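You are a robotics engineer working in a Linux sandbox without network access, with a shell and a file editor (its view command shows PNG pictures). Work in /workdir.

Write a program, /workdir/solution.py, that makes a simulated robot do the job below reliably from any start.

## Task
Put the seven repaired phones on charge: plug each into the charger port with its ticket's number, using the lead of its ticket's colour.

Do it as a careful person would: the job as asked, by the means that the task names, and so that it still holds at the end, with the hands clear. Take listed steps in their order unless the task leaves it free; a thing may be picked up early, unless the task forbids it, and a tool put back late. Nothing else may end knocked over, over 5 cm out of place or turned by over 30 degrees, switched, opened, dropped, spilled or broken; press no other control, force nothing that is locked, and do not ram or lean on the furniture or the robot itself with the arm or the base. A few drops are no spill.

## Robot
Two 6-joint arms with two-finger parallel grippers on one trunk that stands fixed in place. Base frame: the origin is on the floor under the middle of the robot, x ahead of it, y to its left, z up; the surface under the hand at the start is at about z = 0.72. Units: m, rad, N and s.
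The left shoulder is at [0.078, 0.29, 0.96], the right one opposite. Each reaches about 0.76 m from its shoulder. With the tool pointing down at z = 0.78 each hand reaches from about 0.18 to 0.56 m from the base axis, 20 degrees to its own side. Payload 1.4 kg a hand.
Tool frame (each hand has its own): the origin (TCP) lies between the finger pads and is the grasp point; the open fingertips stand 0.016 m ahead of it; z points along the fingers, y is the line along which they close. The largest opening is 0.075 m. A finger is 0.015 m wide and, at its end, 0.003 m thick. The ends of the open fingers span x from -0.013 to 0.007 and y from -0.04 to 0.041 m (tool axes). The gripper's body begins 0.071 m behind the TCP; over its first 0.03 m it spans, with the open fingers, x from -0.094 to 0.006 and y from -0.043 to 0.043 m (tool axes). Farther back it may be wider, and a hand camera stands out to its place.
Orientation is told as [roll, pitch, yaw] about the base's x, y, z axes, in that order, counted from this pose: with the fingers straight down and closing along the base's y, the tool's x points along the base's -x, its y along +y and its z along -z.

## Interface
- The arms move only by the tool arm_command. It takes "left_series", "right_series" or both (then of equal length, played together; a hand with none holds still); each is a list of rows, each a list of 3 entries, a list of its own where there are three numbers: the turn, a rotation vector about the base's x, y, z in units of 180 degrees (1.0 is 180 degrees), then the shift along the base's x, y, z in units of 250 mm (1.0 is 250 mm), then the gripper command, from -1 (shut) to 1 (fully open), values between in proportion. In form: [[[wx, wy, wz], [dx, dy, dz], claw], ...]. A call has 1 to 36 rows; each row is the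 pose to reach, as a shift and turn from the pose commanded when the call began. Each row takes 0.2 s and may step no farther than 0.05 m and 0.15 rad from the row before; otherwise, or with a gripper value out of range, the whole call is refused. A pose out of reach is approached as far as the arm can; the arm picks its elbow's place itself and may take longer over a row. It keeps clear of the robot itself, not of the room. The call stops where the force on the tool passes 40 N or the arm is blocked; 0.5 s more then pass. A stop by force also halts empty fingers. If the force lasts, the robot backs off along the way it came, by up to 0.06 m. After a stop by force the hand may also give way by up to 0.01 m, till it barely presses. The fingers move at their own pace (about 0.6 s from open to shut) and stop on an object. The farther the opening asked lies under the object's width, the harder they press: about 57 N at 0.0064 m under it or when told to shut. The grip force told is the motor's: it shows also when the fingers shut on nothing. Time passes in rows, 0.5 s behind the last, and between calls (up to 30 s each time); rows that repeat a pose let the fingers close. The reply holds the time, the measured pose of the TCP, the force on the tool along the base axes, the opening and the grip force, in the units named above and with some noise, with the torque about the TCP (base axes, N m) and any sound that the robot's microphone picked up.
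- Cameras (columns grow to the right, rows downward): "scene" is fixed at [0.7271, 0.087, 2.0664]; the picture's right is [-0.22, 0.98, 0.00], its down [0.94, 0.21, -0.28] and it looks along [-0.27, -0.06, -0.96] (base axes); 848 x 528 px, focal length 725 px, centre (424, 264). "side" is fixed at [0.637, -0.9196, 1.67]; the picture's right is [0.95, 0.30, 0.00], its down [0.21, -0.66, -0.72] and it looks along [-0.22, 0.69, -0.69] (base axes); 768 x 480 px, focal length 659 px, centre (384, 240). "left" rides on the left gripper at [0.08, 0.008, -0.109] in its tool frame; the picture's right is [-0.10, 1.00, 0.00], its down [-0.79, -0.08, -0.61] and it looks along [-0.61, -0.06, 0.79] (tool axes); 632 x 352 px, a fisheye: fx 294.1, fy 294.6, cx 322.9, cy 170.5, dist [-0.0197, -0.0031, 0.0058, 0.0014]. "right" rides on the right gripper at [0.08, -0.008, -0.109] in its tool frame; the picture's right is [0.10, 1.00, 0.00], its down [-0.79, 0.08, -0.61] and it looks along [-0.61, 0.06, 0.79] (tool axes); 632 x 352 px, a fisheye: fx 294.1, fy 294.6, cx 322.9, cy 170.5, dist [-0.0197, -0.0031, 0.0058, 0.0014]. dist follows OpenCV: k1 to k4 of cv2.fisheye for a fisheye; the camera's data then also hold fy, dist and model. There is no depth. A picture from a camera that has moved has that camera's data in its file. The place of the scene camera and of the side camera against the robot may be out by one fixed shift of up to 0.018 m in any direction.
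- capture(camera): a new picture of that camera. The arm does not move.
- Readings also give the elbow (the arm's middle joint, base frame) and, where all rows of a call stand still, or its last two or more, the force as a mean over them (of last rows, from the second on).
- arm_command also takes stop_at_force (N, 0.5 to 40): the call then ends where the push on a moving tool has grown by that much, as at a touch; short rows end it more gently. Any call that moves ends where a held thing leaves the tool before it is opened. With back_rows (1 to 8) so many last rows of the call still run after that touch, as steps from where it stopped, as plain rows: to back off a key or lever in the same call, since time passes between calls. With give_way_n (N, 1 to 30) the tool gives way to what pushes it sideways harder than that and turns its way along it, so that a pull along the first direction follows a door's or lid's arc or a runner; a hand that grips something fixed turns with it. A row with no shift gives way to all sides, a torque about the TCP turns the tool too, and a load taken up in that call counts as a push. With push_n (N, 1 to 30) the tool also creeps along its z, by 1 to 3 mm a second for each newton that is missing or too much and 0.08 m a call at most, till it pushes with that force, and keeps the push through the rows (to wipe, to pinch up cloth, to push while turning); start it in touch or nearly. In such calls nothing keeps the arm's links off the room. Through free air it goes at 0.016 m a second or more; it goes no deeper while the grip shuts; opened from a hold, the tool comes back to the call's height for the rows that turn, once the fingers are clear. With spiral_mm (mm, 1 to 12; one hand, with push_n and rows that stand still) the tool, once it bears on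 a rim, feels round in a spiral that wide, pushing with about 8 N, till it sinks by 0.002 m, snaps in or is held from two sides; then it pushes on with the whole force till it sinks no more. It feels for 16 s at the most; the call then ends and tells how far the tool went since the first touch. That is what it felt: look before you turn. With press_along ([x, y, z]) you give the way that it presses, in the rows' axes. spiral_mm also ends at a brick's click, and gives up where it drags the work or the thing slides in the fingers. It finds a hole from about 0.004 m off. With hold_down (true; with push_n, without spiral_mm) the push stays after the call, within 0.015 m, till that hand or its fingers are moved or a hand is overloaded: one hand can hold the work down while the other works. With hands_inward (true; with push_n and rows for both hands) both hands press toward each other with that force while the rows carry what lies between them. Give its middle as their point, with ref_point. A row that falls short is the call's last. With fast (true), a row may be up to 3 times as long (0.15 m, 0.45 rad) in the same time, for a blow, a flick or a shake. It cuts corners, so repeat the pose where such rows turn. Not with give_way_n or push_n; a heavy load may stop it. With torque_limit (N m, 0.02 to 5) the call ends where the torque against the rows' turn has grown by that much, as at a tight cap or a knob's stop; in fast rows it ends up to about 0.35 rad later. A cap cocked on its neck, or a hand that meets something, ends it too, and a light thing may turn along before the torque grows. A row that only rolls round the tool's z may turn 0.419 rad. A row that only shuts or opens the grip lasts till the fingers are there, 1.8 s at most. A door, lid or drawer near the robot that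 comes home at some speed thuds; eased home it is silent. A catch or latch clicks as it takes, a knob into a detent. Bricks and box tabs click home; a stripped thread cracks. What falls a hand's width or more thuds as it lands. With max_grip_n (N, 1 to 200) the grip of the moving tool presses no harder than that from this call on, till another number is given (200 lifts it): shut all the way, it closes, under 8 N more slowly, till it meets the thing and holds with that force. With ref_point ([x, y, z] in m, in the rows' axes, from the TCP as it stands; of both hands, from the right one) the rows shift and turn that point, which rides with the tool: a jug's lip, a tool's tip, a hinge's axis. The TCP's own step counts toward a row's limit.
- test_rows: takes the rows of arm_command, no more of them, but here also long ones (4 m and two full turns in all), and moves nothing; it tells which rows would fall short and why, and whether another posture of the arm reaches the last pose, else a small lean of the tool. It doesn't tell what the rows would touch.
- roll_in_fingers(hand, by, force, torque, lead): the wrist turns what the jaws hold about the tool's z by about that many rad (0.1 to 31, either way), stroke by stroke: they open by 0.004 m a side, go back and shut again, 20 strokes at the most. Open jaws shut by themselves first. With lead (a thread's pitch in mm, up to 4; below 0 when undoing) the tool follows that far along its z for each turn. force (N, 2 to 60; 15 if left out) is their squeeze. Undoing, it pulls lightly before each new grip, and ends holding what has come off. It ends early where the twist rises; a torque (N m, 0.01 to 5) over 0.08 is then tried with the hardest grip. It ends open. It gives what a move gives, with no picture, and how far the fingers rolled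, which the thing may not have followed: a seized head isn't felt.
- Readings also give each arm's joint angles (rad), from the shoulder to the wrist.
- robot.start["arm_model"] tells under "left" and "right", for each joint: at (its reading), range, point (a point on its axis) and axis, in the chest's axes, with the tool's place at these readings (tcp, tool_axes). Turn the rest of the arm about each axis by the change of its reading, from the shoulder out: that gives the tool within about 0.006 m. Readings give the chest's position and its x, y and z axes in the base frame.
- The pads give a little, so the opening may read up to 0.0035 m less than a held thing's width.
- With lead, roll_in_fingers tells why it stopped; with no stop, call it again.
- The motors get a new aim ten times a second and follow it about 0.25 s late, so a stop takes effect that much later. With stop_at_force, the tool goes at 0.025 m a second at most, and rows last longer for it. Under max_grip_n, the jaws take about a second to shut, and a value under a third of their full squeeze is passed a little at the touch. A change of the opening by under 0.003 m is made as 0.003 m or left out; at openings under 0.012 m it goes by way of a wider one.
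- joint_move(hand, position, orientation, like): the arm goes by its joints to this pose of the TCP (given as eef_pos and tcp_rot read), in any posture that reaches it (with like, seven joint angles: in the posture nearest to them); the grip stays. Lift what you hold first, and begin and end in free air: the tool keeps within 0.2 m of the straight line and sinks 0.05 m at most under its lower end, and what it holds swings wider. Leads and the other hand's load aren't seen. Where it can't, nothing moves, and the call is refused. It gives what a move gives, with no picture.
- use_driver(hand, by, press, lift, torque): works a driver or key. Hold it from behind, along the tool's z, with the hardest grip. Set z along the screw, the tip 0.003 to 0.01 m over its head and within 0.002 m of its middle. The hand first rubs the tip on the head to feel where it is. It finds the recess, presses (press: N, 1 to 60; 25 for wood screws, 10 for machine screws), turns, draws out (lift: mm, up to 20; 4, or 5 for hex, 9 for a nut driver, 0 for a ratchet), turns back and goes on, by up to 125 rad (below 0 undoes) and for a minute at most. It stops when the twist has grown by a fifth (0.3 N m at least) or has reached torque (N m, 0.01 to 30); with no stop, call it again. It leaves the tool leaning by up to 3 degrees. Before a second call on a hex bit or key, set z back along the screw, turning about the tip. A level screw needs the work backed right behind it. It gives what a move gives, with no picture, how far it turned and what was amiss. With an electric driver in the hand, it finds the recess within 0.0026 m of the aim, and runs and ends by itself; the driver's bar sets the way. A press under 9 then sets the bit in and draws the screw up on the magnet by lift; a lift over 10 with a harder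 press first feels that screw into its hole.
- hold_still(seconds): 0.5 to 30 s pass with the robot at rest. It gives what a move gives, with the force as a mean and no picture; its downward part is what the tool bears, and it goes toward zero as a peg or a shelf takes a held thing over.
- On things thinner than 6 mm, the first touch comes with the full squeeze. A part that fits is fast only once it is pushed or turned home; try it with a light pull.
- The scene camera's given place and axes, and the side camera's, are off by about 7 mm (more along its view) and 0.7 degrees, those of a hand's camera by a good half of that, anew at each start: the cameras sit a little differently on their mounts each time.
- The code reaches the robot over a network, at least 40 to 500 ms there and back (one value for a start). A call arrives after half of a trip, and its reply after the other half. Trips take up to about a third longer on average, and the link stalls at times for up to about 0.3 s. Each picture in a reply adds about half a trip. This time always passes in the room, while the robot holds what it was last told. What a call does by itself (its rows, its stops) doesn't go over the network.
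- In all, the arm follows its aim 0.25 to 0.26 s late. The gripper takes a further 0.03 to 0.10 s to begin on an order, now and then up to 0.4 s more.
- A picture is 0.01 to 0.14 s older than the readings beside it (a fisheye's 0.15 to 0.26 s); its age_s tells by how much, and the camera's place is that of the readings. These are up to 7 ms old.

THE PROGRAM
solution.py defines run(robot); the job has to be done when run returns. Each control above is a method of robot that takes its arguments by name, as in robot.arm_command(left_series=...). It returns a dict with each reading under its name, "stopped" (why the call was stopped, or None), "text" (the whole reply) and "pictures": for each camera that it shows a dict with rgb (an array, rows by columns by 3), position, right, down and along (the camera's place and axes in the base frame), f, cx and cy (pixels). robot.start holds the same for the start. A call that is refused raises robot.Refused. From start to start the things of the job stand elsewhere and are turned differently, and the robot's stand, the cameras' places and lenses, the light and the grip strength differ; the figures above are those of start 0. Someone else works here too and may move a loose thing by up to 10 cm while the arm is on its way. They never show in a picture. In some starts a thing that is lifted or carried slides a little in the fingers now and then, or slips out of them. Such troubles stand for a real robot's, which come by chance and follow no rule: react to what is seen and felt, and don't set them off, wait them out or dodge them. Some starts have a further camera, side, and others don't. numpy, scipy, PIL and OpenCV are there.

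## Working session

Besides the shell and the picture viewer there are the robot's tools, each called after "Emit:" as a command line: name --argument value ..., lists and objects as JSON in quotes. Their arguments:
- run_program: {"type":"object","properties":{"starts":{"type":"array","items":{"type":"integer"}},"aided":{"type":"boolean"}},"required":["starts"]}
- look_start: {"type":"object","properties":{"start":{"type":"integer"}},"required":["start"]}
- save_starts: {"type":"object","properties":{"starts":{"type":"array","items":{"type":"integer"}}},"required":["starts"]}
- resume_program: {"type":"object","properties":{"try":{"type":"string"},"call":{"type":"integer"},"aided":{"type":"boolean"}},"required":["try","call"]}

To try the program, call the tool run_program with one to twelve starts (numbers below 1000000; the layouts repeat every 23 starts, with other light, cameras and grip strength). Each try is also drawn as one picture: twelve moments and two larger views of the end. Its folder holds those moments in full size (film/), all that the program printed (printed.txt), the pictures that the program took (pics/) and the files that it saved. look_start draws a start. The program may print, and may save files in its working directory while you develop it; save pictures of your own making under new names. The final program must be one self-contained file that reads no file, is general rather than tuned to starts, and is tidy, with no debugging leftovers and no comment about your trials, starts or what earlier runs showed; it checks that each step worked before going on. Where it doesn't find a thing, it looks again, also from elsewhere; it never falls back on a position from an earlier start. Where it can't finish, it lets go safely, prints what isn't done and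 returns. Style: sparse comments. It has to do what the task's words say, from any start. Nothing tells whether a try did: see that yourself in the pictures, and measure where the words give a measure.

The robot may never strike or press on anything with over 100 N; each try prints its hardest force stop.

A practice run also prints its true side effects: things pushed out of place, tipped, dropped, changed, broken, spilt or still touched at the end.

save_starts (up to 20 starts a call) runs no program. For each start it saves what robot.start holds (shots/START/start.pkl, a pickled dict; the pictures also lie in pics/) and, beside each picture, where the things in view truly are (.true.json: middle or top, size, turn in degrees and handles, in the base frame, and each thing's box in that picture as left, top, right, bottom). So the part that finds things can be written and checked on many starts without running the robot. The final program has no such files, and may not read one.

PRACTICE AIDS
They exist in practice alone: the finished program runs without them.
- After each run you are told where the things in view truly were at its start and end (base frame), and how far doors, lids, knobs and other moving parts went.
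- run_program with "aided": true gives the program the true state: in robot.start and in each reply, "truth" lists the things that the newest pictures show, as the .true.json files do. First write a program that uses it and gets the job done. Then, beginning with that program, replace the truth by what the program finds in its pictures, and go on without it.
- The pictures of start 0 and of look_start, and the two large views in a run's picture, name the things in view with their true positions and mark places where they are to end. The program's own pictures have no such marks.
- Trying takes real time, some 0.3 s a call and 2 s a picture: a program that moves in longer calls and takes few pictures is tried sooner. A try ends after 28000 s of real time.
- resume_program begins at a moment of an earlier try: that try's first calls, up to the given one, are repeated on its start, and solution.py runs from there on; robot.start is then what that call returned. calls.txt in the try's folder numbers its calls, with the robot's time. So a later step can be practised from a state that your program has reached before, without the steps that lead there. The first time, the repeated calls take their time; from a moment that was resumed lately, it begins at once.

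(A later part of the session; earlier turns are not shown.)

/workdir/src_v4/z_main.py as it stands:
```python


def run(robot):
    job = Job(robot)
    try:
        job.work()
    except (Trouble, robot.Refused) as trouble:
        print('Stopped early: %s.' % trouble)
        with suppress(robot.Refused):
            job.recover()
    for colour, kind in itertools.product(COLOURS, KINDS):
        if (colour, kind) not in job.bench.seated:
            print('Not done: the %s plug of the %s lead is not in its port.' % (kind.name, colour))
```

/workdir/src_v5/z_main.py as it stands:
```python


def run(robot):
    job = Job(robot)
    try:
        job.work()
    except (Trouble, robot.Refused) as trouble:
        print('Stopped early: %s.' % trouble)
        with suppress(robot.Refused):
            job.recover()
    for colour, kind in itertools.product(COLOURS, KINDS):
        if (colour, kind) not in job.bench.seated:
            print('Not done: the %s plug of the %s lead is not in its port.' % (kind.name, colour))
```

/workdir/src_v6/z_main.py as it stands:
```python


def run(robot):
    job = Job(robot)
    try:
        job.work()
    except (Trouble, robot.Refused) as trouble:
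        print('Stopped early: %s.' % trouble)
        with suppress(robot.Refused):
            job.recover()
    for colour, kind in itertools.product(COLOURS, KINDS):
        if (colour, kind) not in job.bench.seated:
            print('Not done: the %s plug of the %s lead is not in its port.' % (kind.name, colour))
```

View /workdir/v/a.png

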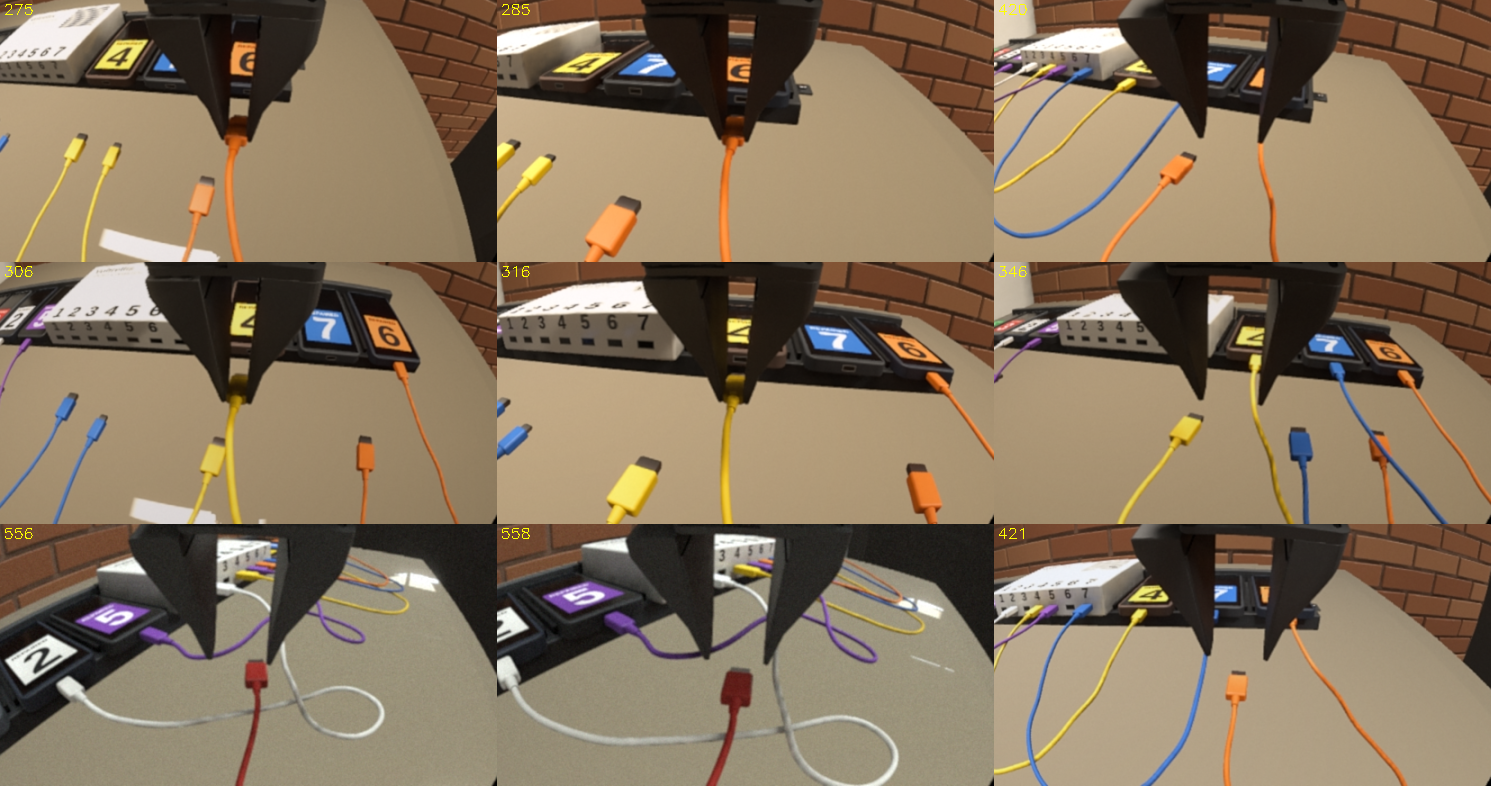

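```bash
cd /workdir; ls; wc -l src/*.py dev/tail.py solution.py; ls runs | tail -20; cat dev/build.sh
```

```text
__pycache__
dev
pics
runs
shots
solution.py
src
src_v1
src_v2
src_v3
src_v4
src_v5
src_v6
start0
sur
v
   208 src/a_geometry.py
   104 src/b_rack.py
   288 src/c_view.py
   191 src/d_arm.py
   276 src/e_plan.py
    84 src/f_insert.py
   656 src/g_job.py
    13 src/z_main.py
    26 dev/tail.py
  1846 solution.py
  3692 total
026_start30
026_start33
026_start34
026_start35
026_start37
026_start6
027_start1
027_start30
027_start33
027_start34
027_start35
027_start37
028_start48
028_start52
028_start53
028_start56
028_start57
028_start58
028_start60
028_start66
#!/bin/bash
# build.sh [main file]
set -e
cd /workdir; cat src/[a-y]_*.py ${1:-src/z_main.py} dev/tail.py > /tmp/sol.py; python3 -c "
import runpy; assert 'run' in runpy.run_path('/tmp/sol.py')"; python3 -m pyflakes /tmp/sol.py 2>/dev/null | grep -i undefined || true; cp /tmp/sol.py solution.py; echo built
```

```bash
cd /workdir; cat src/a_geometry.py src/b_rack.py
```

```text
"""Puts the seven repaired phones on charge.

All planning is done in the rack's frame: origin on the table under the middle of the
charger's face, x into the rack, y to the left, z up. The hand cameras find their own
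pose in that frame from the rack's edges, so the arms' reading errors drop out.
"""
import itertools
from collections import Counter, defaultdict, namedtuple
from contextlib import suppress

import cv2
import numpy as np
from scipy.optimize import least_squares, linear_sum_assignment
from scipy.spatial.transform import Rotation

MM = 0.001
X, Y, Z = np.eye(3)
SIDES = {'left': 1, 'right': -1}
TABLE_HEIGHT = 0.72
inv = np.linalg.inv
norm = np.linalg.norm


# ---------------------------------------------------------------- geometry

def turn(vector):
    return Rotation.from_rotvec(vector).as_matrix()


def rotvec(matrix):
    return Rotation.from_matrix(matrix).as_rotvec()


def frame(position=(0, 0, 0), axes=np.eye(3)):
    pose = np.eye(4)
    pose[:3, :3], pose[:3, 3] = axes, position
    return pose


def flat(x, y, z, yaw=0.0):
    return frame((x, y, z), turn(Z * yaw))


def apply(pose, points):
    return np.asarray(points, float) @ pose[:3, :3].T + pose[:3, 3]


def nudged(pose, step):
    """The pose turned about its own origin by step[:3] and shifted by step[3:]."""
    return frame(pose[:3, 3] + step[3:], turn(step[:3]) @ pose[:3, :3])


def shifted(pose, shift):
    return frame(pose[:3, 3] + shift, pose[:3, :3])


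def gap(goal, pose):
    return np.r_[rotvec(goal[:3, :3] @ pose[:3, :3].T), goal[:3, 3] - pose[:3, 3]]


def heading(pose):
    return np.arctan2(pose[1, 0], pose[0, 0])


def squared(axes):
    u, _, v = np.linalg.svd(np.array(axes, float))
    return u @ v


def ramp(value, low, high):
    return np.clip((value - low) / (high - low), 0, 1)


def sample(image, uv):
    grid = uv.astype(np.float32).reshape(len(uv), -1, 2)
    values = cv2.remap(image, grid[..., 0], grid[..., 1], cv2.INTER_LINEAR)
    return values.reshape(uv.shape[:-1] + image.shape[2:])


def grown(mask, pixels):
    kernel = cv2.getStructuringElement(cv2.MORPH_ELLIPSE, (2 * pixels + 1,) * 2)
    return cv2.dilate(mask.astype(np.uint8), kernel) > 0


class Lens:
    def __init__(self, picture):
        self.focal = np.array([picture['f'], picture['fy']])
        self.centre = np.array([picture['cx'], picture['cy']])
        self.terms = np.r_[picture['dist'][::-1], 1.0]
        rows, columns = np.indices(picture['rgb'].shape[:2])
        m = (np.dstack([columns, rows]) - self.centre) / self.focal
        radius = norm(m, axis=2) + 1e-9
        angle = radius
        for _ in range(6):
            angle = radius / np.polyval(self.terms, angle ** 2)
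        self.rays = np.dstack([m * (np.sin(angle) / radius)[..., None], np.cos(angle)])
        self.rim = radius > 1.04
        self.rim[[0, 1, -2, -1]] = self.rim[:, [0, 1, -2, -1]] = True

    def project(self, pose, points):
        q = (points - pose[:3, 3]) @ pose[:3, :3]
        radius = np.hypot(q[..., 0], q[..., 1]) + 1e-12
        angle = np.arctan2(radius, q[..., 2])
        scale = angle * np.polyval(self.terms, angle ** 2) / radius
        return q[..., :2] * scale[..., None] * self.focal + self.centre


# ---------------------------------------------------------------- edge fitting

Edges = namedtuple('Edges', 'points along bright part')


def edges_of(lines):
    """Sample points on lines given as (from, to, bright side, count, part)."""
    rows = []
    for a, b, bright, count, part in lines:
        a, b = np.array(a, float), np.array(b, float)
        rows += [(a + (b - a) * (k + 1) / (count + 1), (b - a) / norm(b - a), bright, part)
                 for k in range(count)]
    return Edges(*map(np.array, zip(*rows)))


def rectangle(middle, u, v, sign, counts, part):
    lines = []
    for s in (1, -1):
        lines.append((middle + s * v - u, middle + s * v + u, -s * sign * v / norm(v), counts[0], part))
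        lines.append((middle + s * u - v, middle + s * u + v, -s * sign * u / norm(u), counts[1], part))
    return lines


def edge_normals(lens, pose, edges):
    uv = lens.project(pose, edges.points)
    along = lens.project(pose, edges.points + 1e-4 * edges.along) - uv
    bright = lens.project(pose, edges.points + 1e-4 * edges.bright) - uv
    normal = along[:, ::-1] * [-1, 1] / norm(along, axis=1, keepdims=True)
    return uv, normal * np.sign((normal * bright).sum(1))[:, None]


def edge_offsets(grey, uv, normal, reach):
    """How far along each normal the picture's edge lies, and how clear it is."""
    steps = np.arange(-reach - 1, reach + 1.01, 0.5)
    profile = sample(grey, uv[:, None] + steps[None, :, None] * normal[:, None])
    rise, steps, i = profile[:, 4:] - profile[:, :-4], steps[2:-2], np.arange(len(uv))
    k = np.argmax((rise * np.exp(-0.5 * (steps / reach) ** 2))[:, 1:-1], 1) + 1
    for _ in range(2):
        k = np.clip(k + (rise[i, k + 1] > rise[i, k]) - (rise[i, k - 1] > rise[i, k]), 1, len(steps) - 2)
    a, b, c = rise[i, k - 1], rise[i, k], rise[i, k + 1]
    offset = steps[k] + 0.25 * (a - c) / np.minimum(a - 2 * b + c, -1e-6)
    return offset.clip(-reach, reach), ramp(b / (profile[i, k + 2] + 25), 0.08, 0.38) * (b >= a) * (b >= c)


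EdgeFit = namedtuple('EdgeFit', 'pose information matched share')


def fit_edges(lens, grey, pose, edges, spread, reaches=(7, 5, 4, 3, 2, 2), guess=None):
    """The camera pose near `pose` at which the model's edges lie on the picture's."""
    step = np.zeros(6) if guess is None else gap(guess, pose)
    prior = np.diag(np.repeat(spread, 3) ** -2.0)
    if len(edges.points) < 10:
        return EdgeFit(pose, prior, 0, 0.0)
    for reach in reaches:
        uv, normal = edge_normals(lens, nudged(pose, step), edges)
        offset, clear = edge_offsets(grey, uv, normal, reach)
        slope = np.array([((lens.project(nudged(pose, step + d), edges.points) - uv) * normal).sum(1)
                          for d in 1e-5 * np.eye(6)]).T / 1e-5
        change = np.zeros(6)
        for _ in range(6):
            weight = clear / (1 + ((offset - slope @ change) * 4 / reach) ** 2) ** 2
            information = slope.T @ (slope * weight[:, None]) + prior
            change = np.linalg.solve(information, slope.T @ (weight * offset) - prior @ step)
        step = step + change
    matched = (clear > 0.2) & (abs(offset - slope @ change) < 0.8)
    return EdgeFit(nudged(pose, step), information, matched.sum(), matched.mean())


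def grey_of(rgb):
    return cv2.GaussianBlur(rgb.max(2).astype(np.float32), (0, 0), 0.6)


# ---------------------------------------------------------------- fingers

FINGER_BACK = MM * np.array([(5.45, 2.86, 13.9), (5.7, 7.6, -13.7), (6.0, 20.45, -45)])
FINGER_FRONT = MM * np.array([(-5.7, 0, 13.9), (-22, 0.3, -5), (-52, 2.45, -38)])
FINGER_TIP = MM * np.array([5.45, 0, 13.9])


def finger_edges(opening):
    lines = []
    for s in (1, -1):
        back, front, tip = [(p + Y * opening / 2) * [1, s, 1] for p in (FINGER_BACK, FINGER_FRONT, FINGER_TIP)]
        lines += [(back[k], back[k + 1], s * Y, 7, 'back') for k in (0, 1)]
        lines += [(front[k], front[k + 1], -s * Y, 7, 'front') for k in (0, 1)]
        lines.append((tip + s * Y * MM, back[0] - s * Y * MM, Z, 3, 'tip'))
    return edges_of(lines)


def finger_mask(lens, mount, opening):
    mask = np.zeros(lens.rim.shape, np.uint8)
    root = MM * np.array([(6, 25, -55), (6, 26, -70), (6, 0, -70), (-60, 2, -60), (-30, 25, -60)])
    ends = (np.vstack([FINGER_TIP, FINGER_BACK[:2], FINGER_FRONT[:2]]),
            np.vstack([FINGER_BACK[1:], FINGER_FRONT[1:], root]))
    for s, corners in itertools.product((1, -1), ends):
        uv = lens.project(mount, (corners + Y * opening / 2) * [1, s, 1])
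        cv2.fillConvexPoly(mask, cv2.convexHull((uv * 16).astype(np.int32)), 1, shift=4)
    top = lens.project(mount, MM * np.array([0, 0, -62.0]))
    mask[int(top[1]):, 110:530] = 1
    return (mask > 0) | lens.rim


# ---------------------------------------------------------------- rack

CHARGER = MM * np.array([(0, -107.3, 20.1), (148.6, 107.3, 58.3)])
BASE_FRONT, BASE_ENDS = 14.1 * MM, (-0.3655, 0.4475)
PHONE_Y = [0.157 + 0.08165 * k for k in (3, 2, 1, 0)] + [-0.157 - 0.08165 * k for k in (0, 1, 2)]
TICKET_X, TICKET_Z, TICKET_HALF = 48.1 * MM, 31.45 * MM, (31.5 * MM, 25.4 * MM)
PORT_HALF, SOCKET_HALF = (6.75 * MM, 2.87 * MM), (4.3 * MM, 1.2 * MM)


def charger_port(number):
    return MM * np.array([0, (4 - number) * 28.0, 31.3])


def phone_port(slot):
    return np.array([-0.8 * MM, PHONE_Y[slot], 25.1 * MM])


def ticket_pose(slot, skew):
    return flat(TICKET_X, PHONE_Y[slot], TICKET_Z, skew)


def rack_edges(skews):
    (x0, _, z0), (x1, y, z1) = CHARGER
    lines = [((x0, -y, z0), (x0, y, z0), Z, 24, 'charger'), ((x1, -y, z1), (x1, y, z1), -X, 12, 'charger'),
             ((BASE_FRONT, BASE_ENDS[0], 0), (BASE_FRONT, BASE_ENDS[1], 0), -X, 60, 'base')]
    for s in (1, -1):
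        lines += [((x0, s * y, z0), (x0, s * y, z1), -s * Y, 5, 'flank'),
                  ((x0, s * y, z1), (x1, s * y, z1), -s * Y, 8, 'flank')]
    for k, skew in enumerate(skews):
        u, v, _, middle = ticket_pose(k, skew)[:3].T
        lines += rectangle(middle, u * TICKET_HALF[0], v * TICKET_HALF[1], 1, (6, 6), 'ticket %d' % k)
        lines += rectangle(charger_port(k + 1), Y * PORT_HALF[0], Z * PORT_HALF[1], -1, (3, 1), 'port')
        lines += rectangle(phone_port(k), Y * SOCKET_HALF[0], Z * SOCKET_HALF[1], -1, (3, 1), 'socket')
    return edges_of(lines)


def behind_charger(eye, points):
    ray = eye - points
    a, b = (CHARGER[0] + 0.5 * MM - points) / ray, (CHARGER[1] - 0.5 * MM - points) / ray
    enter, leave = np.minimum(a, b).max(-1), np.maximum(a, b).min(-1)
    return (enter < leave) & (leave > 0)


def in_sight(edges, lens, pose, hidden):
    eye, points, part = pose[:3, 3], edges.points, edges.part
    ray = eye - points
    face_size = -ray[:, 0] / (ray ** 2).sum(1)
    seen = sample((~hidden).astype(np.float32), lens.project(pose, points)) > 0.99
    seen &= ~behind_charger(eye, points)
    seen &= (part != 'flank') | (ray[:, 1] * points[:, 1] < 0)
    seen &= (part != 'base') | (ray[:, 2] * BASE_FRONT < -ray[:, 0] * 0.017)
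    seen &= ((part != 'socket') | (face_size > 3.3)) & ((part != 'port') | (face_size > 1.7))
    return Edges(*(column[seen] for column in edges))


def best_aim(lens, grey, pose, edges, hidden, reach):
    """The turn of the camera, up to `reach` pixels, that best lays the edges on the picture."""
    if len(edges.points) < 10:
        return pose
    uv, normal = edge_normals(lens, pose, edges)
    soft = cv2.GaussianBlur(np.log(grey + 25), (0, 0), 2)
    slope = np.dstack([cv2.Sobel(soft, -1, 1, 0), cv2.Sobel(soft, -1, 0, 1)]) / 8
    slope *= (~hidden / (norm(slope, axis=2) + 0.05))[..., None]
    angles = np.arange(-reach, reach + 1, 2) / lens.focal[0]
    turns = np.array(list(itertools.product(angles, angles, angles[::2])))
    flow = np.array([lens.project(pose @ frame(axes=turn(d)), edges.points) - uv for d in 1e-4 * np.eye(3)]) / 1e-4
    score = (sample(slope, uv + np.einsum('tk,knd->tnd', turns, flow)) * normal).sum((1, 2))
    return pose @ frame(axes=turn(turns[score.argmax()]))


def track_rack(lens, grey, pose, edges, hidden, spread, reach):
    guess = best_aim(lens, grey, pose, in_sight(edges, lens, pose, hidden), hidden, reach) if reach else pose
    return fit_edges(lens, grey, pose, in_sight(edges, lens, guess, hidden), spread, guess=guess)


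def find_rack(lens, grey, pose, edges, hidden):
    """Searches the whole table for the rack's pattern of light and dark; `pose` is in the base frame."""
    cell, corner = 0.008, np.array([-0.06, -0.42, 0])
    x, y = np.meshgrid(np.arange(corner[0], 0.17, cell), np.arange(corner[1], 0.5, cell), indexing='ij')
    pattern = np.zeros(x.shape, np.float32)
    pattern[(x < -0.02) | (y < BASE_ENDS[0] - 0.015) | (y > BASE_ENDS[1] + 0.015)] = 0.5
    pattern[(x > 0) & (x < 0.14) & (y > BASE_ENDS[0]) & (y < BASE_ENDS[1]) & (abs(y) > 0.14)] = -1
    pattern[(x > 0.01) & (x < 0.15) & (abs(y) < 0.09)] = 1
    for middle in PHONE_Y:
        pattern[(abs(x - TICKET_X) < TICKET_HALF[0]) & (abs(y - middle) < TICKET_HALF[1])] = 1
    light = np.log(grey + 8)
    level = np.percentile(light[:150][~hidden[:150]], [8, 60]).mean()
    light = cv2.GaussianBlur((np.tanh(4 * (light - level)) * ~hidden).astype(np.float32), (0, 0), 1.5)
    x, y = np.meshgrid(np.arange(0.2, 0.95, cell), np.arange(-0.85, 0.85, cell), indexing='ij')
    grid, tilts, found = np.dstack([x, y, np.full(x.shape, TICKET_Z)]), np.radians([-6, -3, 0, 3, 6]), []
    for yaw, roll, pitch in itertools.product(np.radians(np.arange(-20, 21, 4)), tilts, tilts):
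        camera = inv(flat(0, 0, TABLE_HEIGHT, yaw)) @ nudged(pose, np.r_[roll, pitch, 0, 0, 0, 0])
        match = cv2.matchTemplate(sample(light, lens.project(camera, grid)), pattern, cv2.TM_CCORR)
        at = np.unravel_index(match.argmax(), match.shape)
        found.append((match[at], shifted(camera, corner - grid[at] * [1, 1, 0])))
    fits = []
    for _, camera in sorted(found, key=lambda item: -item[0])[:4]:
        for reach in (10, 0):
            fit = track_rack(lens, grey, camera, edges, hidden, (0.06, 0.03), reach)
            camera = fit.pose
        fits.append(fit)
    return max(fits, key=lambda fit: fit.matched)
```

```bash
cd /workdir; cat src/c_view.py
```

```text
# ---------------------------------------------------------------- leads in a picture

HUES = {'green': -2.6, 'yellow': -1.53, 'orange': -0.75, 'red': 0.0, 'purple': 1.18, 'blue': 2.03}
LEAST_SATURATION = [0.3 if colour == 'green' else 0.42 for colour in HUES]
COLOURS = list(HUES) + ['white']
TABLE_ZONE = ((-0.34, 0.008), (-0.48, 0.56))

Kind = namedtuple('Kind', 'name length width height shell')
WIDE = Kind('wide', 25 * MM, 15.5 * MM, 7.6 * MM, 10 * MM)
NARROW = Kind('narrow', 22 * MM, 11.5 * MM, 6.4 * MM, 6.5 * MM)
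KINDS = (WIDE, NARROW)
CABLE = Kind('cable', 17 * MM, 3.8 * MM, 3.8 * MM, 0)
SLEEVE = (9 * MM, 3.6 * MM, 2.6 * MM)

Plug = namedtuple('Plug', 'colour kind pose misfit seen')
Strand = namedtuple('Strand', 'kind pose distance')


def hue_of(tone):
    """Nearest hue and saturation of colours that are given relative to the table's."""
    hue = np.arctan2(tone[..., 2] - tone[..., 1], tone[..., 0] - tone[..., 1])
    nearest = np.cos(hue[..., None] - np.array(list(HUES.values()), np.float32)).argmax(-1)
    return nearest, np.ptp(tone, axis=-1) / (tone.max(-1) + 0.05)


def plug_solids(kind):
    """Corners of a plug's body, top face, sleeve and metal shell; the origin is the body's middle."""
    box = np.array(list(itertools.product((1, -1), repeat=3))) / 2
    ring = np.array([(0, np.cos(a), np.sin(a)) for a in np.arange(8) * np.pi / 4])
    body, end = box * kind[1:4], X * kind.length / 2
    sleeve = np.vstack([ring * SLEEVE[1] - end, ring * SLEEVE[2] - end - X * SLEEVE[0]])
    shell = box * [kind.shell, 0.72 * kind.width, 0.5 * kind.height] + end + X * kind.shell / 2
    return body, body[::2], sleeve, shell


def outside(corners, pixels):
    """Signed distance of pixels from the convex outline of the corners."""
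    hull = corners[cv2.convexHull(corners.astype(np.float32), returnPoints=False)[:, 0]]
    side = np.roll(hull, -1, 0) - hull
    normal = side[:, ::-1] * [1, -1] / (norm(side, axis=1, keepdims=True) + 1e-9)
    return (pixels @ normal.T - (hull * normal).sum(1)).max(1)


class View:
    """A hand camera's picture, with the camera's pose in the rack's frame."""

    def __init__(self, lens, rgb, pose, fingers):
        self.lens, self.rgb, self.pose, self.fingers = lens, rgb, pose, fingers
        rays = lens.rays @ pose[:3, :3].T
        ground = pose[:3, 3] - rays * (pose[2, 3] / np.minimum(rays[..., 2:], -1e-3))
        self.open = ~grown(fingers, 1)
        self.below_ports = ground[..., 0] * pose[2, 3] < 0.018 * (ground[..., 0] - pose[0, 3])
        self.table = self.open.copy()
        for axis, (low, high) in enumerate(TABLE_ZONE):
            self.table &= (ground[..., axis] > low) & (ground[..., axis] < high)
        middle = self.table & (ground[..., 0] > -0.24) & (ground[..., 1] > -0.4) & (ground[..., 1] < 0.48)
        self.tone = self.relative_to_table(rgb, middle if middle.sum() > 500 else ~fingers)
        nearest, saturation = hue_of(self.tone)
        lit = ramp(self.tone.max(2) * (1 + self.table), 0.2, 0.35)
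        strong = grown(saturation * lit > np.take(LEAST_SATURATION, nearest), 2)
        tint = ramp(saturation, 0.04, 0.65) * lit * strong
        self.share = {colour: (tint * (nearest == k)).astype(np.float32) for k, colour in enumerate(HUES)}
        red, green, blue = cv2.split(self.tone)
        pale = ramp((blue - red) / (blue + 0.05), 0.03, 0.15) * ramp(blue / (green + 0.01), 0.9, 0.98) * ~strong
        self.pale = np.maximum(pale * ramp(blue, 0.28, 0.42), ramp(0.85 - red, 0, 0.15) * self.table * ~strong)
        self.shade = ramp(0.5 - self.tone.max(2), 0, 0.15)
        self.share['white'] = (pale * ramp(blue, 0.4, 0.8) + ramp(blue, 1.15, 1.75) * ~strong) / 2
        self.leads = sum(self.share.values())

    def relative_to_table(self, rgb, where):
        usual = np.median(rgb[where], 0)
        plain = self.table & (abs(np.log((rgb + 1.0) / usual)).max(2) < 0.35)
        small = np.where(plain[..., None], rgb, usual).astype(np.uint8)[::4, ::4]
        local = cv2.resize(cv2.medianBlur(np.ascontiguousarray(small), 19).astype(np.float32), rgb.shape[1::-1])
        return rgb / (cv2.GaussianBlur(local, (0, 0), 8) + 1)

    def project(self, points):
        return self.lens.project(self.pose, points)

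    def at(self, image, points):
        return sample(image.astype(np.float32, copy=False), self.project(points))

    def fit_plug(self, colour, kind, guess, moves=((X * MM, Y * MM), (Z / 20,)), close=False):
        """Lays a plug's outline on the picture; other leads and the fingers may hide part of it.

        A plug close to the hand may be off the table, and in the hand's shadow."""
        solids, levels, image = plug_solids(kind), (1, 0, 1), self.share[colour]
        known = (self.open if close else self.table) * (1 - ramp(self.leads - image, 0.2, 0.6))
        if colour == 'white' and close:
            image, known = self.pale, known * self.below_ports
        elif colour == 'white':
            levels = (0.55, 1, 0.9)
        if close:
            known = known * np.maximum(image, 1 - 0.85 * self.shade)
        steps = np.array([np.r_[0, 0, 0, d] for d in moves[0]] + [np.r_[w, 0, 0, 0] for w in moves[1]])
        state = np.zeros(len(steps))
        outline = lambda v, solid: self.project(apply(nudged(guess, v @ steps), solid))
        for margin in (4 * MM, 2.5 * MM):
            box = outline(state, solids[0] + np.sign(solids[0]) * [margin, margin, margin / 3])
            region = cv2.fillConvexPoly(np.zeros(known.shape, np.uint8), cv2.convexHull(box.round().astype(np.int32)), 1)
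            rows, columns = np.nonzero(region * known)
            if len(rows) < 40:
                return Plug(colour, kind, guess, 9.0, 0.0)
            pixels, weight, share = np.c_[columns, rows], known[rows, columns], image[rows, columns]

            def cover(v):
                inside = lambda solid: 0.5 - 0.5 * np.tanh(outside(outline(v, solid), pixels))
                gain = lambda part, rest: (weight * part) @ rest / ((weight * part) @ part + 1e-6)
                model = np.max([level * inside(solid) for solid, level in zip(solids, levels) if level], 0)
                shell = inside(solids[3]) * (1 - inside(solids[0])) if colour == 'white' else 0 * model
                model = model * np.clip(gain(model, share), 0.7, 1.05)
                return model + shell * (np.clip(gain(shell, share - model), 0, 1) if close else 0.25)

            state = least_squares(lambda v: np.r_[weight * (cover(v) - share), 0.05 * v], state,
                                  max_nfev=12, xtol=0.01, ftol=1e-3).x
        model, body = cover(state), outline(state, solids[0])
        misfit = weight @ (model - share) ** 2 / (weight @ model ** 2 + 1)
        seen = weight[outside(body, pixels) < 0].sum() / cv2.contourArea(cv2.convexHull(body.astype(np.float32)))
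        return Plug(colour, kind, nudged(guess, state @ steps), misfit, min(seen, 1.0))

    def plugs(self, colour):
        """Fits of both kinds at every spot where a plug of this colour may lie on the table."""
        cell, zone = 1.5 * MM, TABLE_ZONE
        x, y = np.meshgrid(np.arange(*zone[0], cell), np.arange(*zone[1], cell), indexing='ij')
        own = ramp(self.share[colour], 0.1, 0.6) * self.table
        layers = [self.at(own, np.dstack([x, y, 0 * x + z * MM])) for z in (1.2, 3.5, 5.8)]
        solid, low = np.min(layers, 0), layers[1]
        blobs = cv2.GaussianBlur(solid, (0, 0), 3.5 * MM / cell)
        peaks = np.argwhere((blobs > 0.5) & (blobs == cv2.dilate(blobs, np.ones((11, 11)))))
        alone = blobs - cv2.GaussianBlur(solid, (0, 0), 14 * MM / cell)
        inner = np.array(list(itertools.product((-8, -4, 0, 4, 8), (-4, 0, 4))))
        outer = np.array([(a, b) for a in (-8, -3, 3, 8) for b in (-10.5, 10.5)] + [(16, -4), (16, 0), (16, 4)]
                         + [(-17, 7), (-17, -7)])
        tail = np.array([(-15, 0), (-18, 0), (-21, 0), (-24, 0)])
        beside_tail = np.array([(a, b) for a in (-20, -23) for b in (-5.5, 5.5)])
        yaws = np.arange(36) * np.pi / 18
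        spin = np.array([turn(Z * a)[:2, :2] for a in yaws]) * MM / cell
        shifts = np.array(list(itertools.product(range(-4, 5, 2), repeat=2)))
        found = []
        for peak in sorted(peaks, key=lambda p: -alone[tuple(p)])[:12]:
            def mean(image, points):
                cells = peak + shifts[:, None, None] + np.einsum('yab,nb->yna', spin, points)
                return sample(image, cells[..., ::-1]).mean(-1)

            score = mean(solid, inner) - mean(solid, outer) + 0.5 * mean(low, tail)
            s, a = np.unravel_index((score + 0.08 * np.cos(yaws)).argmax(), score.shape)
            spot = np.array(zone)[:, 0] + (peak + shifts[s]) * cell
            mere_light = colour == 'white' and (mean(low, tail) - mean(low, beside_tail))[s, a] < 0.4
            if score[s, a] > 0.6 and not mere_light and all(norm(spot - fits[0].pose[:2, 3]) > 0.012 for fits in found):
                found.append([self.fit_plug(colour, kind, flat(*spot, kind.height / 2, yaws[a])) for kind in KINDS])
        return found

    def strands(self, colour, point):
        """Where this lead lies bare enough for the fingers, by the distance along it from a point.

        Each strand heads along the lead toward that point."""
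        span = np.arange(-150, 151)
        points = np.dstack([*np.meshgrid(point[0] + span * MM, point[1] + span * MM, indexing='ij'),
                            np.full((len(span),) * 2, 2 * MM)])
        own = self.at(ramp(self.share[colour], 0.1, 0.5) * self.table, points)
        busy = self.at(np.maximum(ramp(self.leads, 0.25, 0.6), ~self.table), points)
        foreign = self.at(ramp(self.leads - self.share[colour], 0.25, 0.6), points)
        u, v = np.mgrid[-15:16, -15:16]
        yaws, line, score = np.arange(18) * np.pi / 18, [], []
        mean = lambda image, patch: cv2.filter2D(image, -1, patch / patch.sum())
        for yaw in yaws:
            along, across = abs(u * np.cos(yaw) + v * np.sin(yaw)), abs(v * np.cos(yaw) - u * np.sin(yaw))
            between, under = (along < 9) & (across < 6), (along < 9) & (across > 5) & (across < 12)
            line.append(mean(own, (along < 8) & (across < 1.2)) - 1.5 * mean(foreign, between))
            score.append(line[-1] - 4 * mean(busy, under) - 4 * mean(foreign, between))
        score = np.array(score)
        trace = grown(np.max(line, 0) > 0.35, 5)
        if not trace.any():
            return []
        apart = np.where(trace, np.hypot(*np.meshgrid(span, span)), np.inf)
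        distance, reached = np.full(trace.shape, np.inf), apart == apart.min()
        for step in range(0, 300, 2):
            distance[reached] = np.minimum(distance[reached], apart.min() + step)
            reached = grown(reached, 2) & trace
        distance = np.where(np.isinf(distance), 300 + apart, distance)
        best = score.max(0)
        strands = []
        for cell in np.argwhere((best > 0.6) & (best >= cv2.dilate(best, np.ones((5, 5)))))[:, :, None]:
            yaw = yaws[score[:, cell[0, 0], cell[1, 0]].argmax()]
            ends = (cell + np.outer([np.cos(yaw), np.sin(yaw)], [5, -5])).round().astype(int).clip(0, len(span) - 1)
            yaw += np.pi * np.less(*distance[tuple(ends)][::-1])
            strands.append(Strand(CABLE, flat(*points[tuple(cell[:, 0])], yaw), distance[tuple(cell[:, 0])] * MM))
        return sorted(strands, key=lambda strand: strand.distance)

    def find_port(self, port, kind):
        """The port's place, put right sideways by where its dark mouth shows."""
        a, b = PORT_HALF if kind is WIDE else SOCKET_HALF
        y, z = (grid.ravel() for grid in np.mgrid[-a - MM:a + MM:30j, -b - MM:b + MM:14j])
        shifts = MM * np.mgrid[-3:3.1:0.5, -3:3.1:0.2, 0:1].reshape(3, -1).T
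        points = port + shifts[:, None] + np.c_[0 * y, y, z]
        weight = self.at(self.open, points) + 1e-6
        seen, model = (values - np.average(values + 0 * weight, 1, weight)[:, None] for values in (
            np.log(self.at(self.rgb.max(2), points) + 10), np.tanh(np.maximum(abs(y) - a, abs(z) - b) * 3 / MM)))
        dot = lambda u, v: (weight * u * v).sum(1)
        likeness = dot(seen, model) / np.sqrt(dot(seen, seen) * dot(model, model) + 1e-9) * (weight.mean(1) > 0.55)
        note('port', shifts[likeness.argmax()], likeness.max())  #D
        return port + Y * shifts[likeness.argmax()] * (likeness.max() > 0.85)

    def crossed(self, plug):
        """The area in square mm that leads, its own too, cover close around a plug's body and ahead of it."""
        kind = plug.kind
        x, y = np.mgrid[-kind.length / 2 - 4 * MM:tip_of(kind)[0] + 12 * MM:MM, -kind.width / 2 - 5.5 * MM:kind.width / 2 + 6 * MM:MM]
        points = apply(plug.pose, np.c_[x.ravel(), y.ravel(), 0 * x.ravel()])
        pixels = self.project(points)
        bare = np.all([outside(self.project(apply(plug.pose, solid)), pixels) > 3 for solid in plug_solids(kind)], 0)
        return (self.at(ramp(self.leads, 0.25, 0.6) * self.below_ports, points) * bare).sum()

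    def overlooks(self, points):
        ray = self.pose[:3, 3] - points
        return (ray[..., 2] > 0.55 * norm(ray, axis=-1)) & (self.at(self.table, points) > 0.5)

    def cable(self, colour, points):
        """Whether this lead shows at points of the table. Broad patches of glare don't count as the white one."""
        own = (ramp(self.share[colour], 0.2, 0.6) * self.table).astype(np.float32)
        if colour == 'white':
            own = cv2.morphologyEx(own, cv2.MORPH_TOPHAT, np.ones((9, 9)))
        return (self.at(own, points) > 0.5) & self.overlooks(points)

    def clutter(self, pose, xs, ys, ignore=None):
        """The share of a patch, given in mm in the pose's axes, that leads cover or that can't be seen."""
        x, y = np.meshgrid(xs, ys)
        points = apply(flat(*pose[:2, 3], 2 * MM, heading(pose)), MM * np.dstack([x, y, 0 * x]))
        leads = self.at((self.leads - self.share.get(ignore, 0)) * self.open, points)
        return np.mean(ramp(leads, 0.25, 0.6) + 0.3 * (1 - self.at(self.open, points)))


def trace(colour, views):
    """The points of the table that longer stretches of this lead cover, as most of the views agree."""
    x, y = np.mgrid[-0.3:0:2 * MM, -0.48:0.56:2 * MM]
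    points = np.dstack([x, y, 0 * x + 2 * MM])
    votes = sum(grown(view.cable(colour, points), 1) - 0.45 * view.overlooks(points) for view in views)
    _, labels, boxes, _ = cv2.connectedComponentsWithStats(grown(votes > 0.3, 2).astype(np.uint8))
    long = (norm(boxes[:, 2:4], axis=1) > 30) & (np.bincount(labels[votes > 0.3], minlength=len(boxes)) > 60)
    return points[(votes > 0.3) & long[labels], :2]


# ---------------------------------------------------------------- tickets

GLYPHS = """
....###.... ...####.... ...#####... ......###.. ..#######.. ....###.... .#########.
..#####.... ..#######.. ..#######.. .....####.. .########.. ...######.. .#########.
.######.... .###..###.. .###..###.. ....#####.. .###....... ..###.###.. ......####.
..#.###.... .###...###. ..#....###. ....#####.. .###....... .###....... ......###..
....###.... .......##.. .......##.. ...##.###.. .###.###... .###....... ......###..
....###.... ......###.. ....#####.. ..###.###.. .########.. .#######... .....###...
....###.... .....###... ....####... ..##..###.. .#########. .########.. .....###...
....###.... ....####... ....#####.. .##...###.. ..#....###. .###...###. ....###....
....###.... ...###..... .......###. .##...###.. .......###. .###...###. ....###....
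....###.... ..###...... .##....###. ########### .......###. .###...###. ...###.....
....###.... ..###...... .###..####. ......####. .###...###. .###...##.. ...###.....
.#########. .#########. .########.. ......###.. ..#######.. ..#######.. ...###.....
.#########. .#########. ..######... .......##.. ..######... ...#####... ...###.....
"""
DIGITS = np.array([[[c == '#' for c in word] for word in line.split()]
                   for line in GLYPHS.strip().splitlines()], float).swapaxes(0, 1)

Ticket = namedtuple('Ticket', 'colour number skew clarity')


def read_ticket(view, slot):
    """Colour, number and skew of one ticket, or None where it can't be made out."""
    pose = ticket_pose(slot, 0)
    edges = edges_of(rectangle(pose[:3, 3], X * TICKET_HALF[0], Y * TICKET_HALF[1], 1, (8, 8), 'ticket'))
    hidden = view.at(grown(view.fingers, 2), edges.points) > 0
    if hidden.any() or behind_charger(view.pose[:3, 3], edges.points).any():
        return None
    uv, normal = edge_normals(view.lens, view.pose, edges)
    offset, clear = edge_offsets(grey_of(view.rgb), uv, normal, 3)
    moves = (np.cross(Z, edges.points - pose[:3, 3]), X, Y, edges.bright)
    slope = np.array([((view.project(edges.points + 1e-4 * m) - uv) * normal).sum(1) / 1e-4 for m in moves]).T
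    skew = np.linalg.lstsq(slope * clear[:, None], offset * clear, rcond=None)[0][0]
    x, y = np.meshgrid(np.arange(13, -26, -1) * MM, np.arange(19, -20, -1) * MM, indexing='ij')
    patch = view.at(view.tone, apply(ticket_pose(slot, skew), np.dstack([x, y, 0 * x])))
    paper = np.median(patch[:, [0, -1]], (0, 1))
    ink = norm(patch - paper, axis=2)[:, 3:-3].reshape(13, 3, 11, 3).mean((1, 3))
    likeness = np.array([np.corrcoef(ink.ravel(), digit.ravel())[0, 1] for digit in DIGITS])
    second, best = np.sort(likeness)[-2:]
    if not (best > 0.7 and best - second > 0.05):
        return None
    nearest, saturation = hue_of(paper)
    return Ticket(COLOURS[nearest] if saturation > 0.38 else 'white', likeness.argmax() + 1, skew, best)
```

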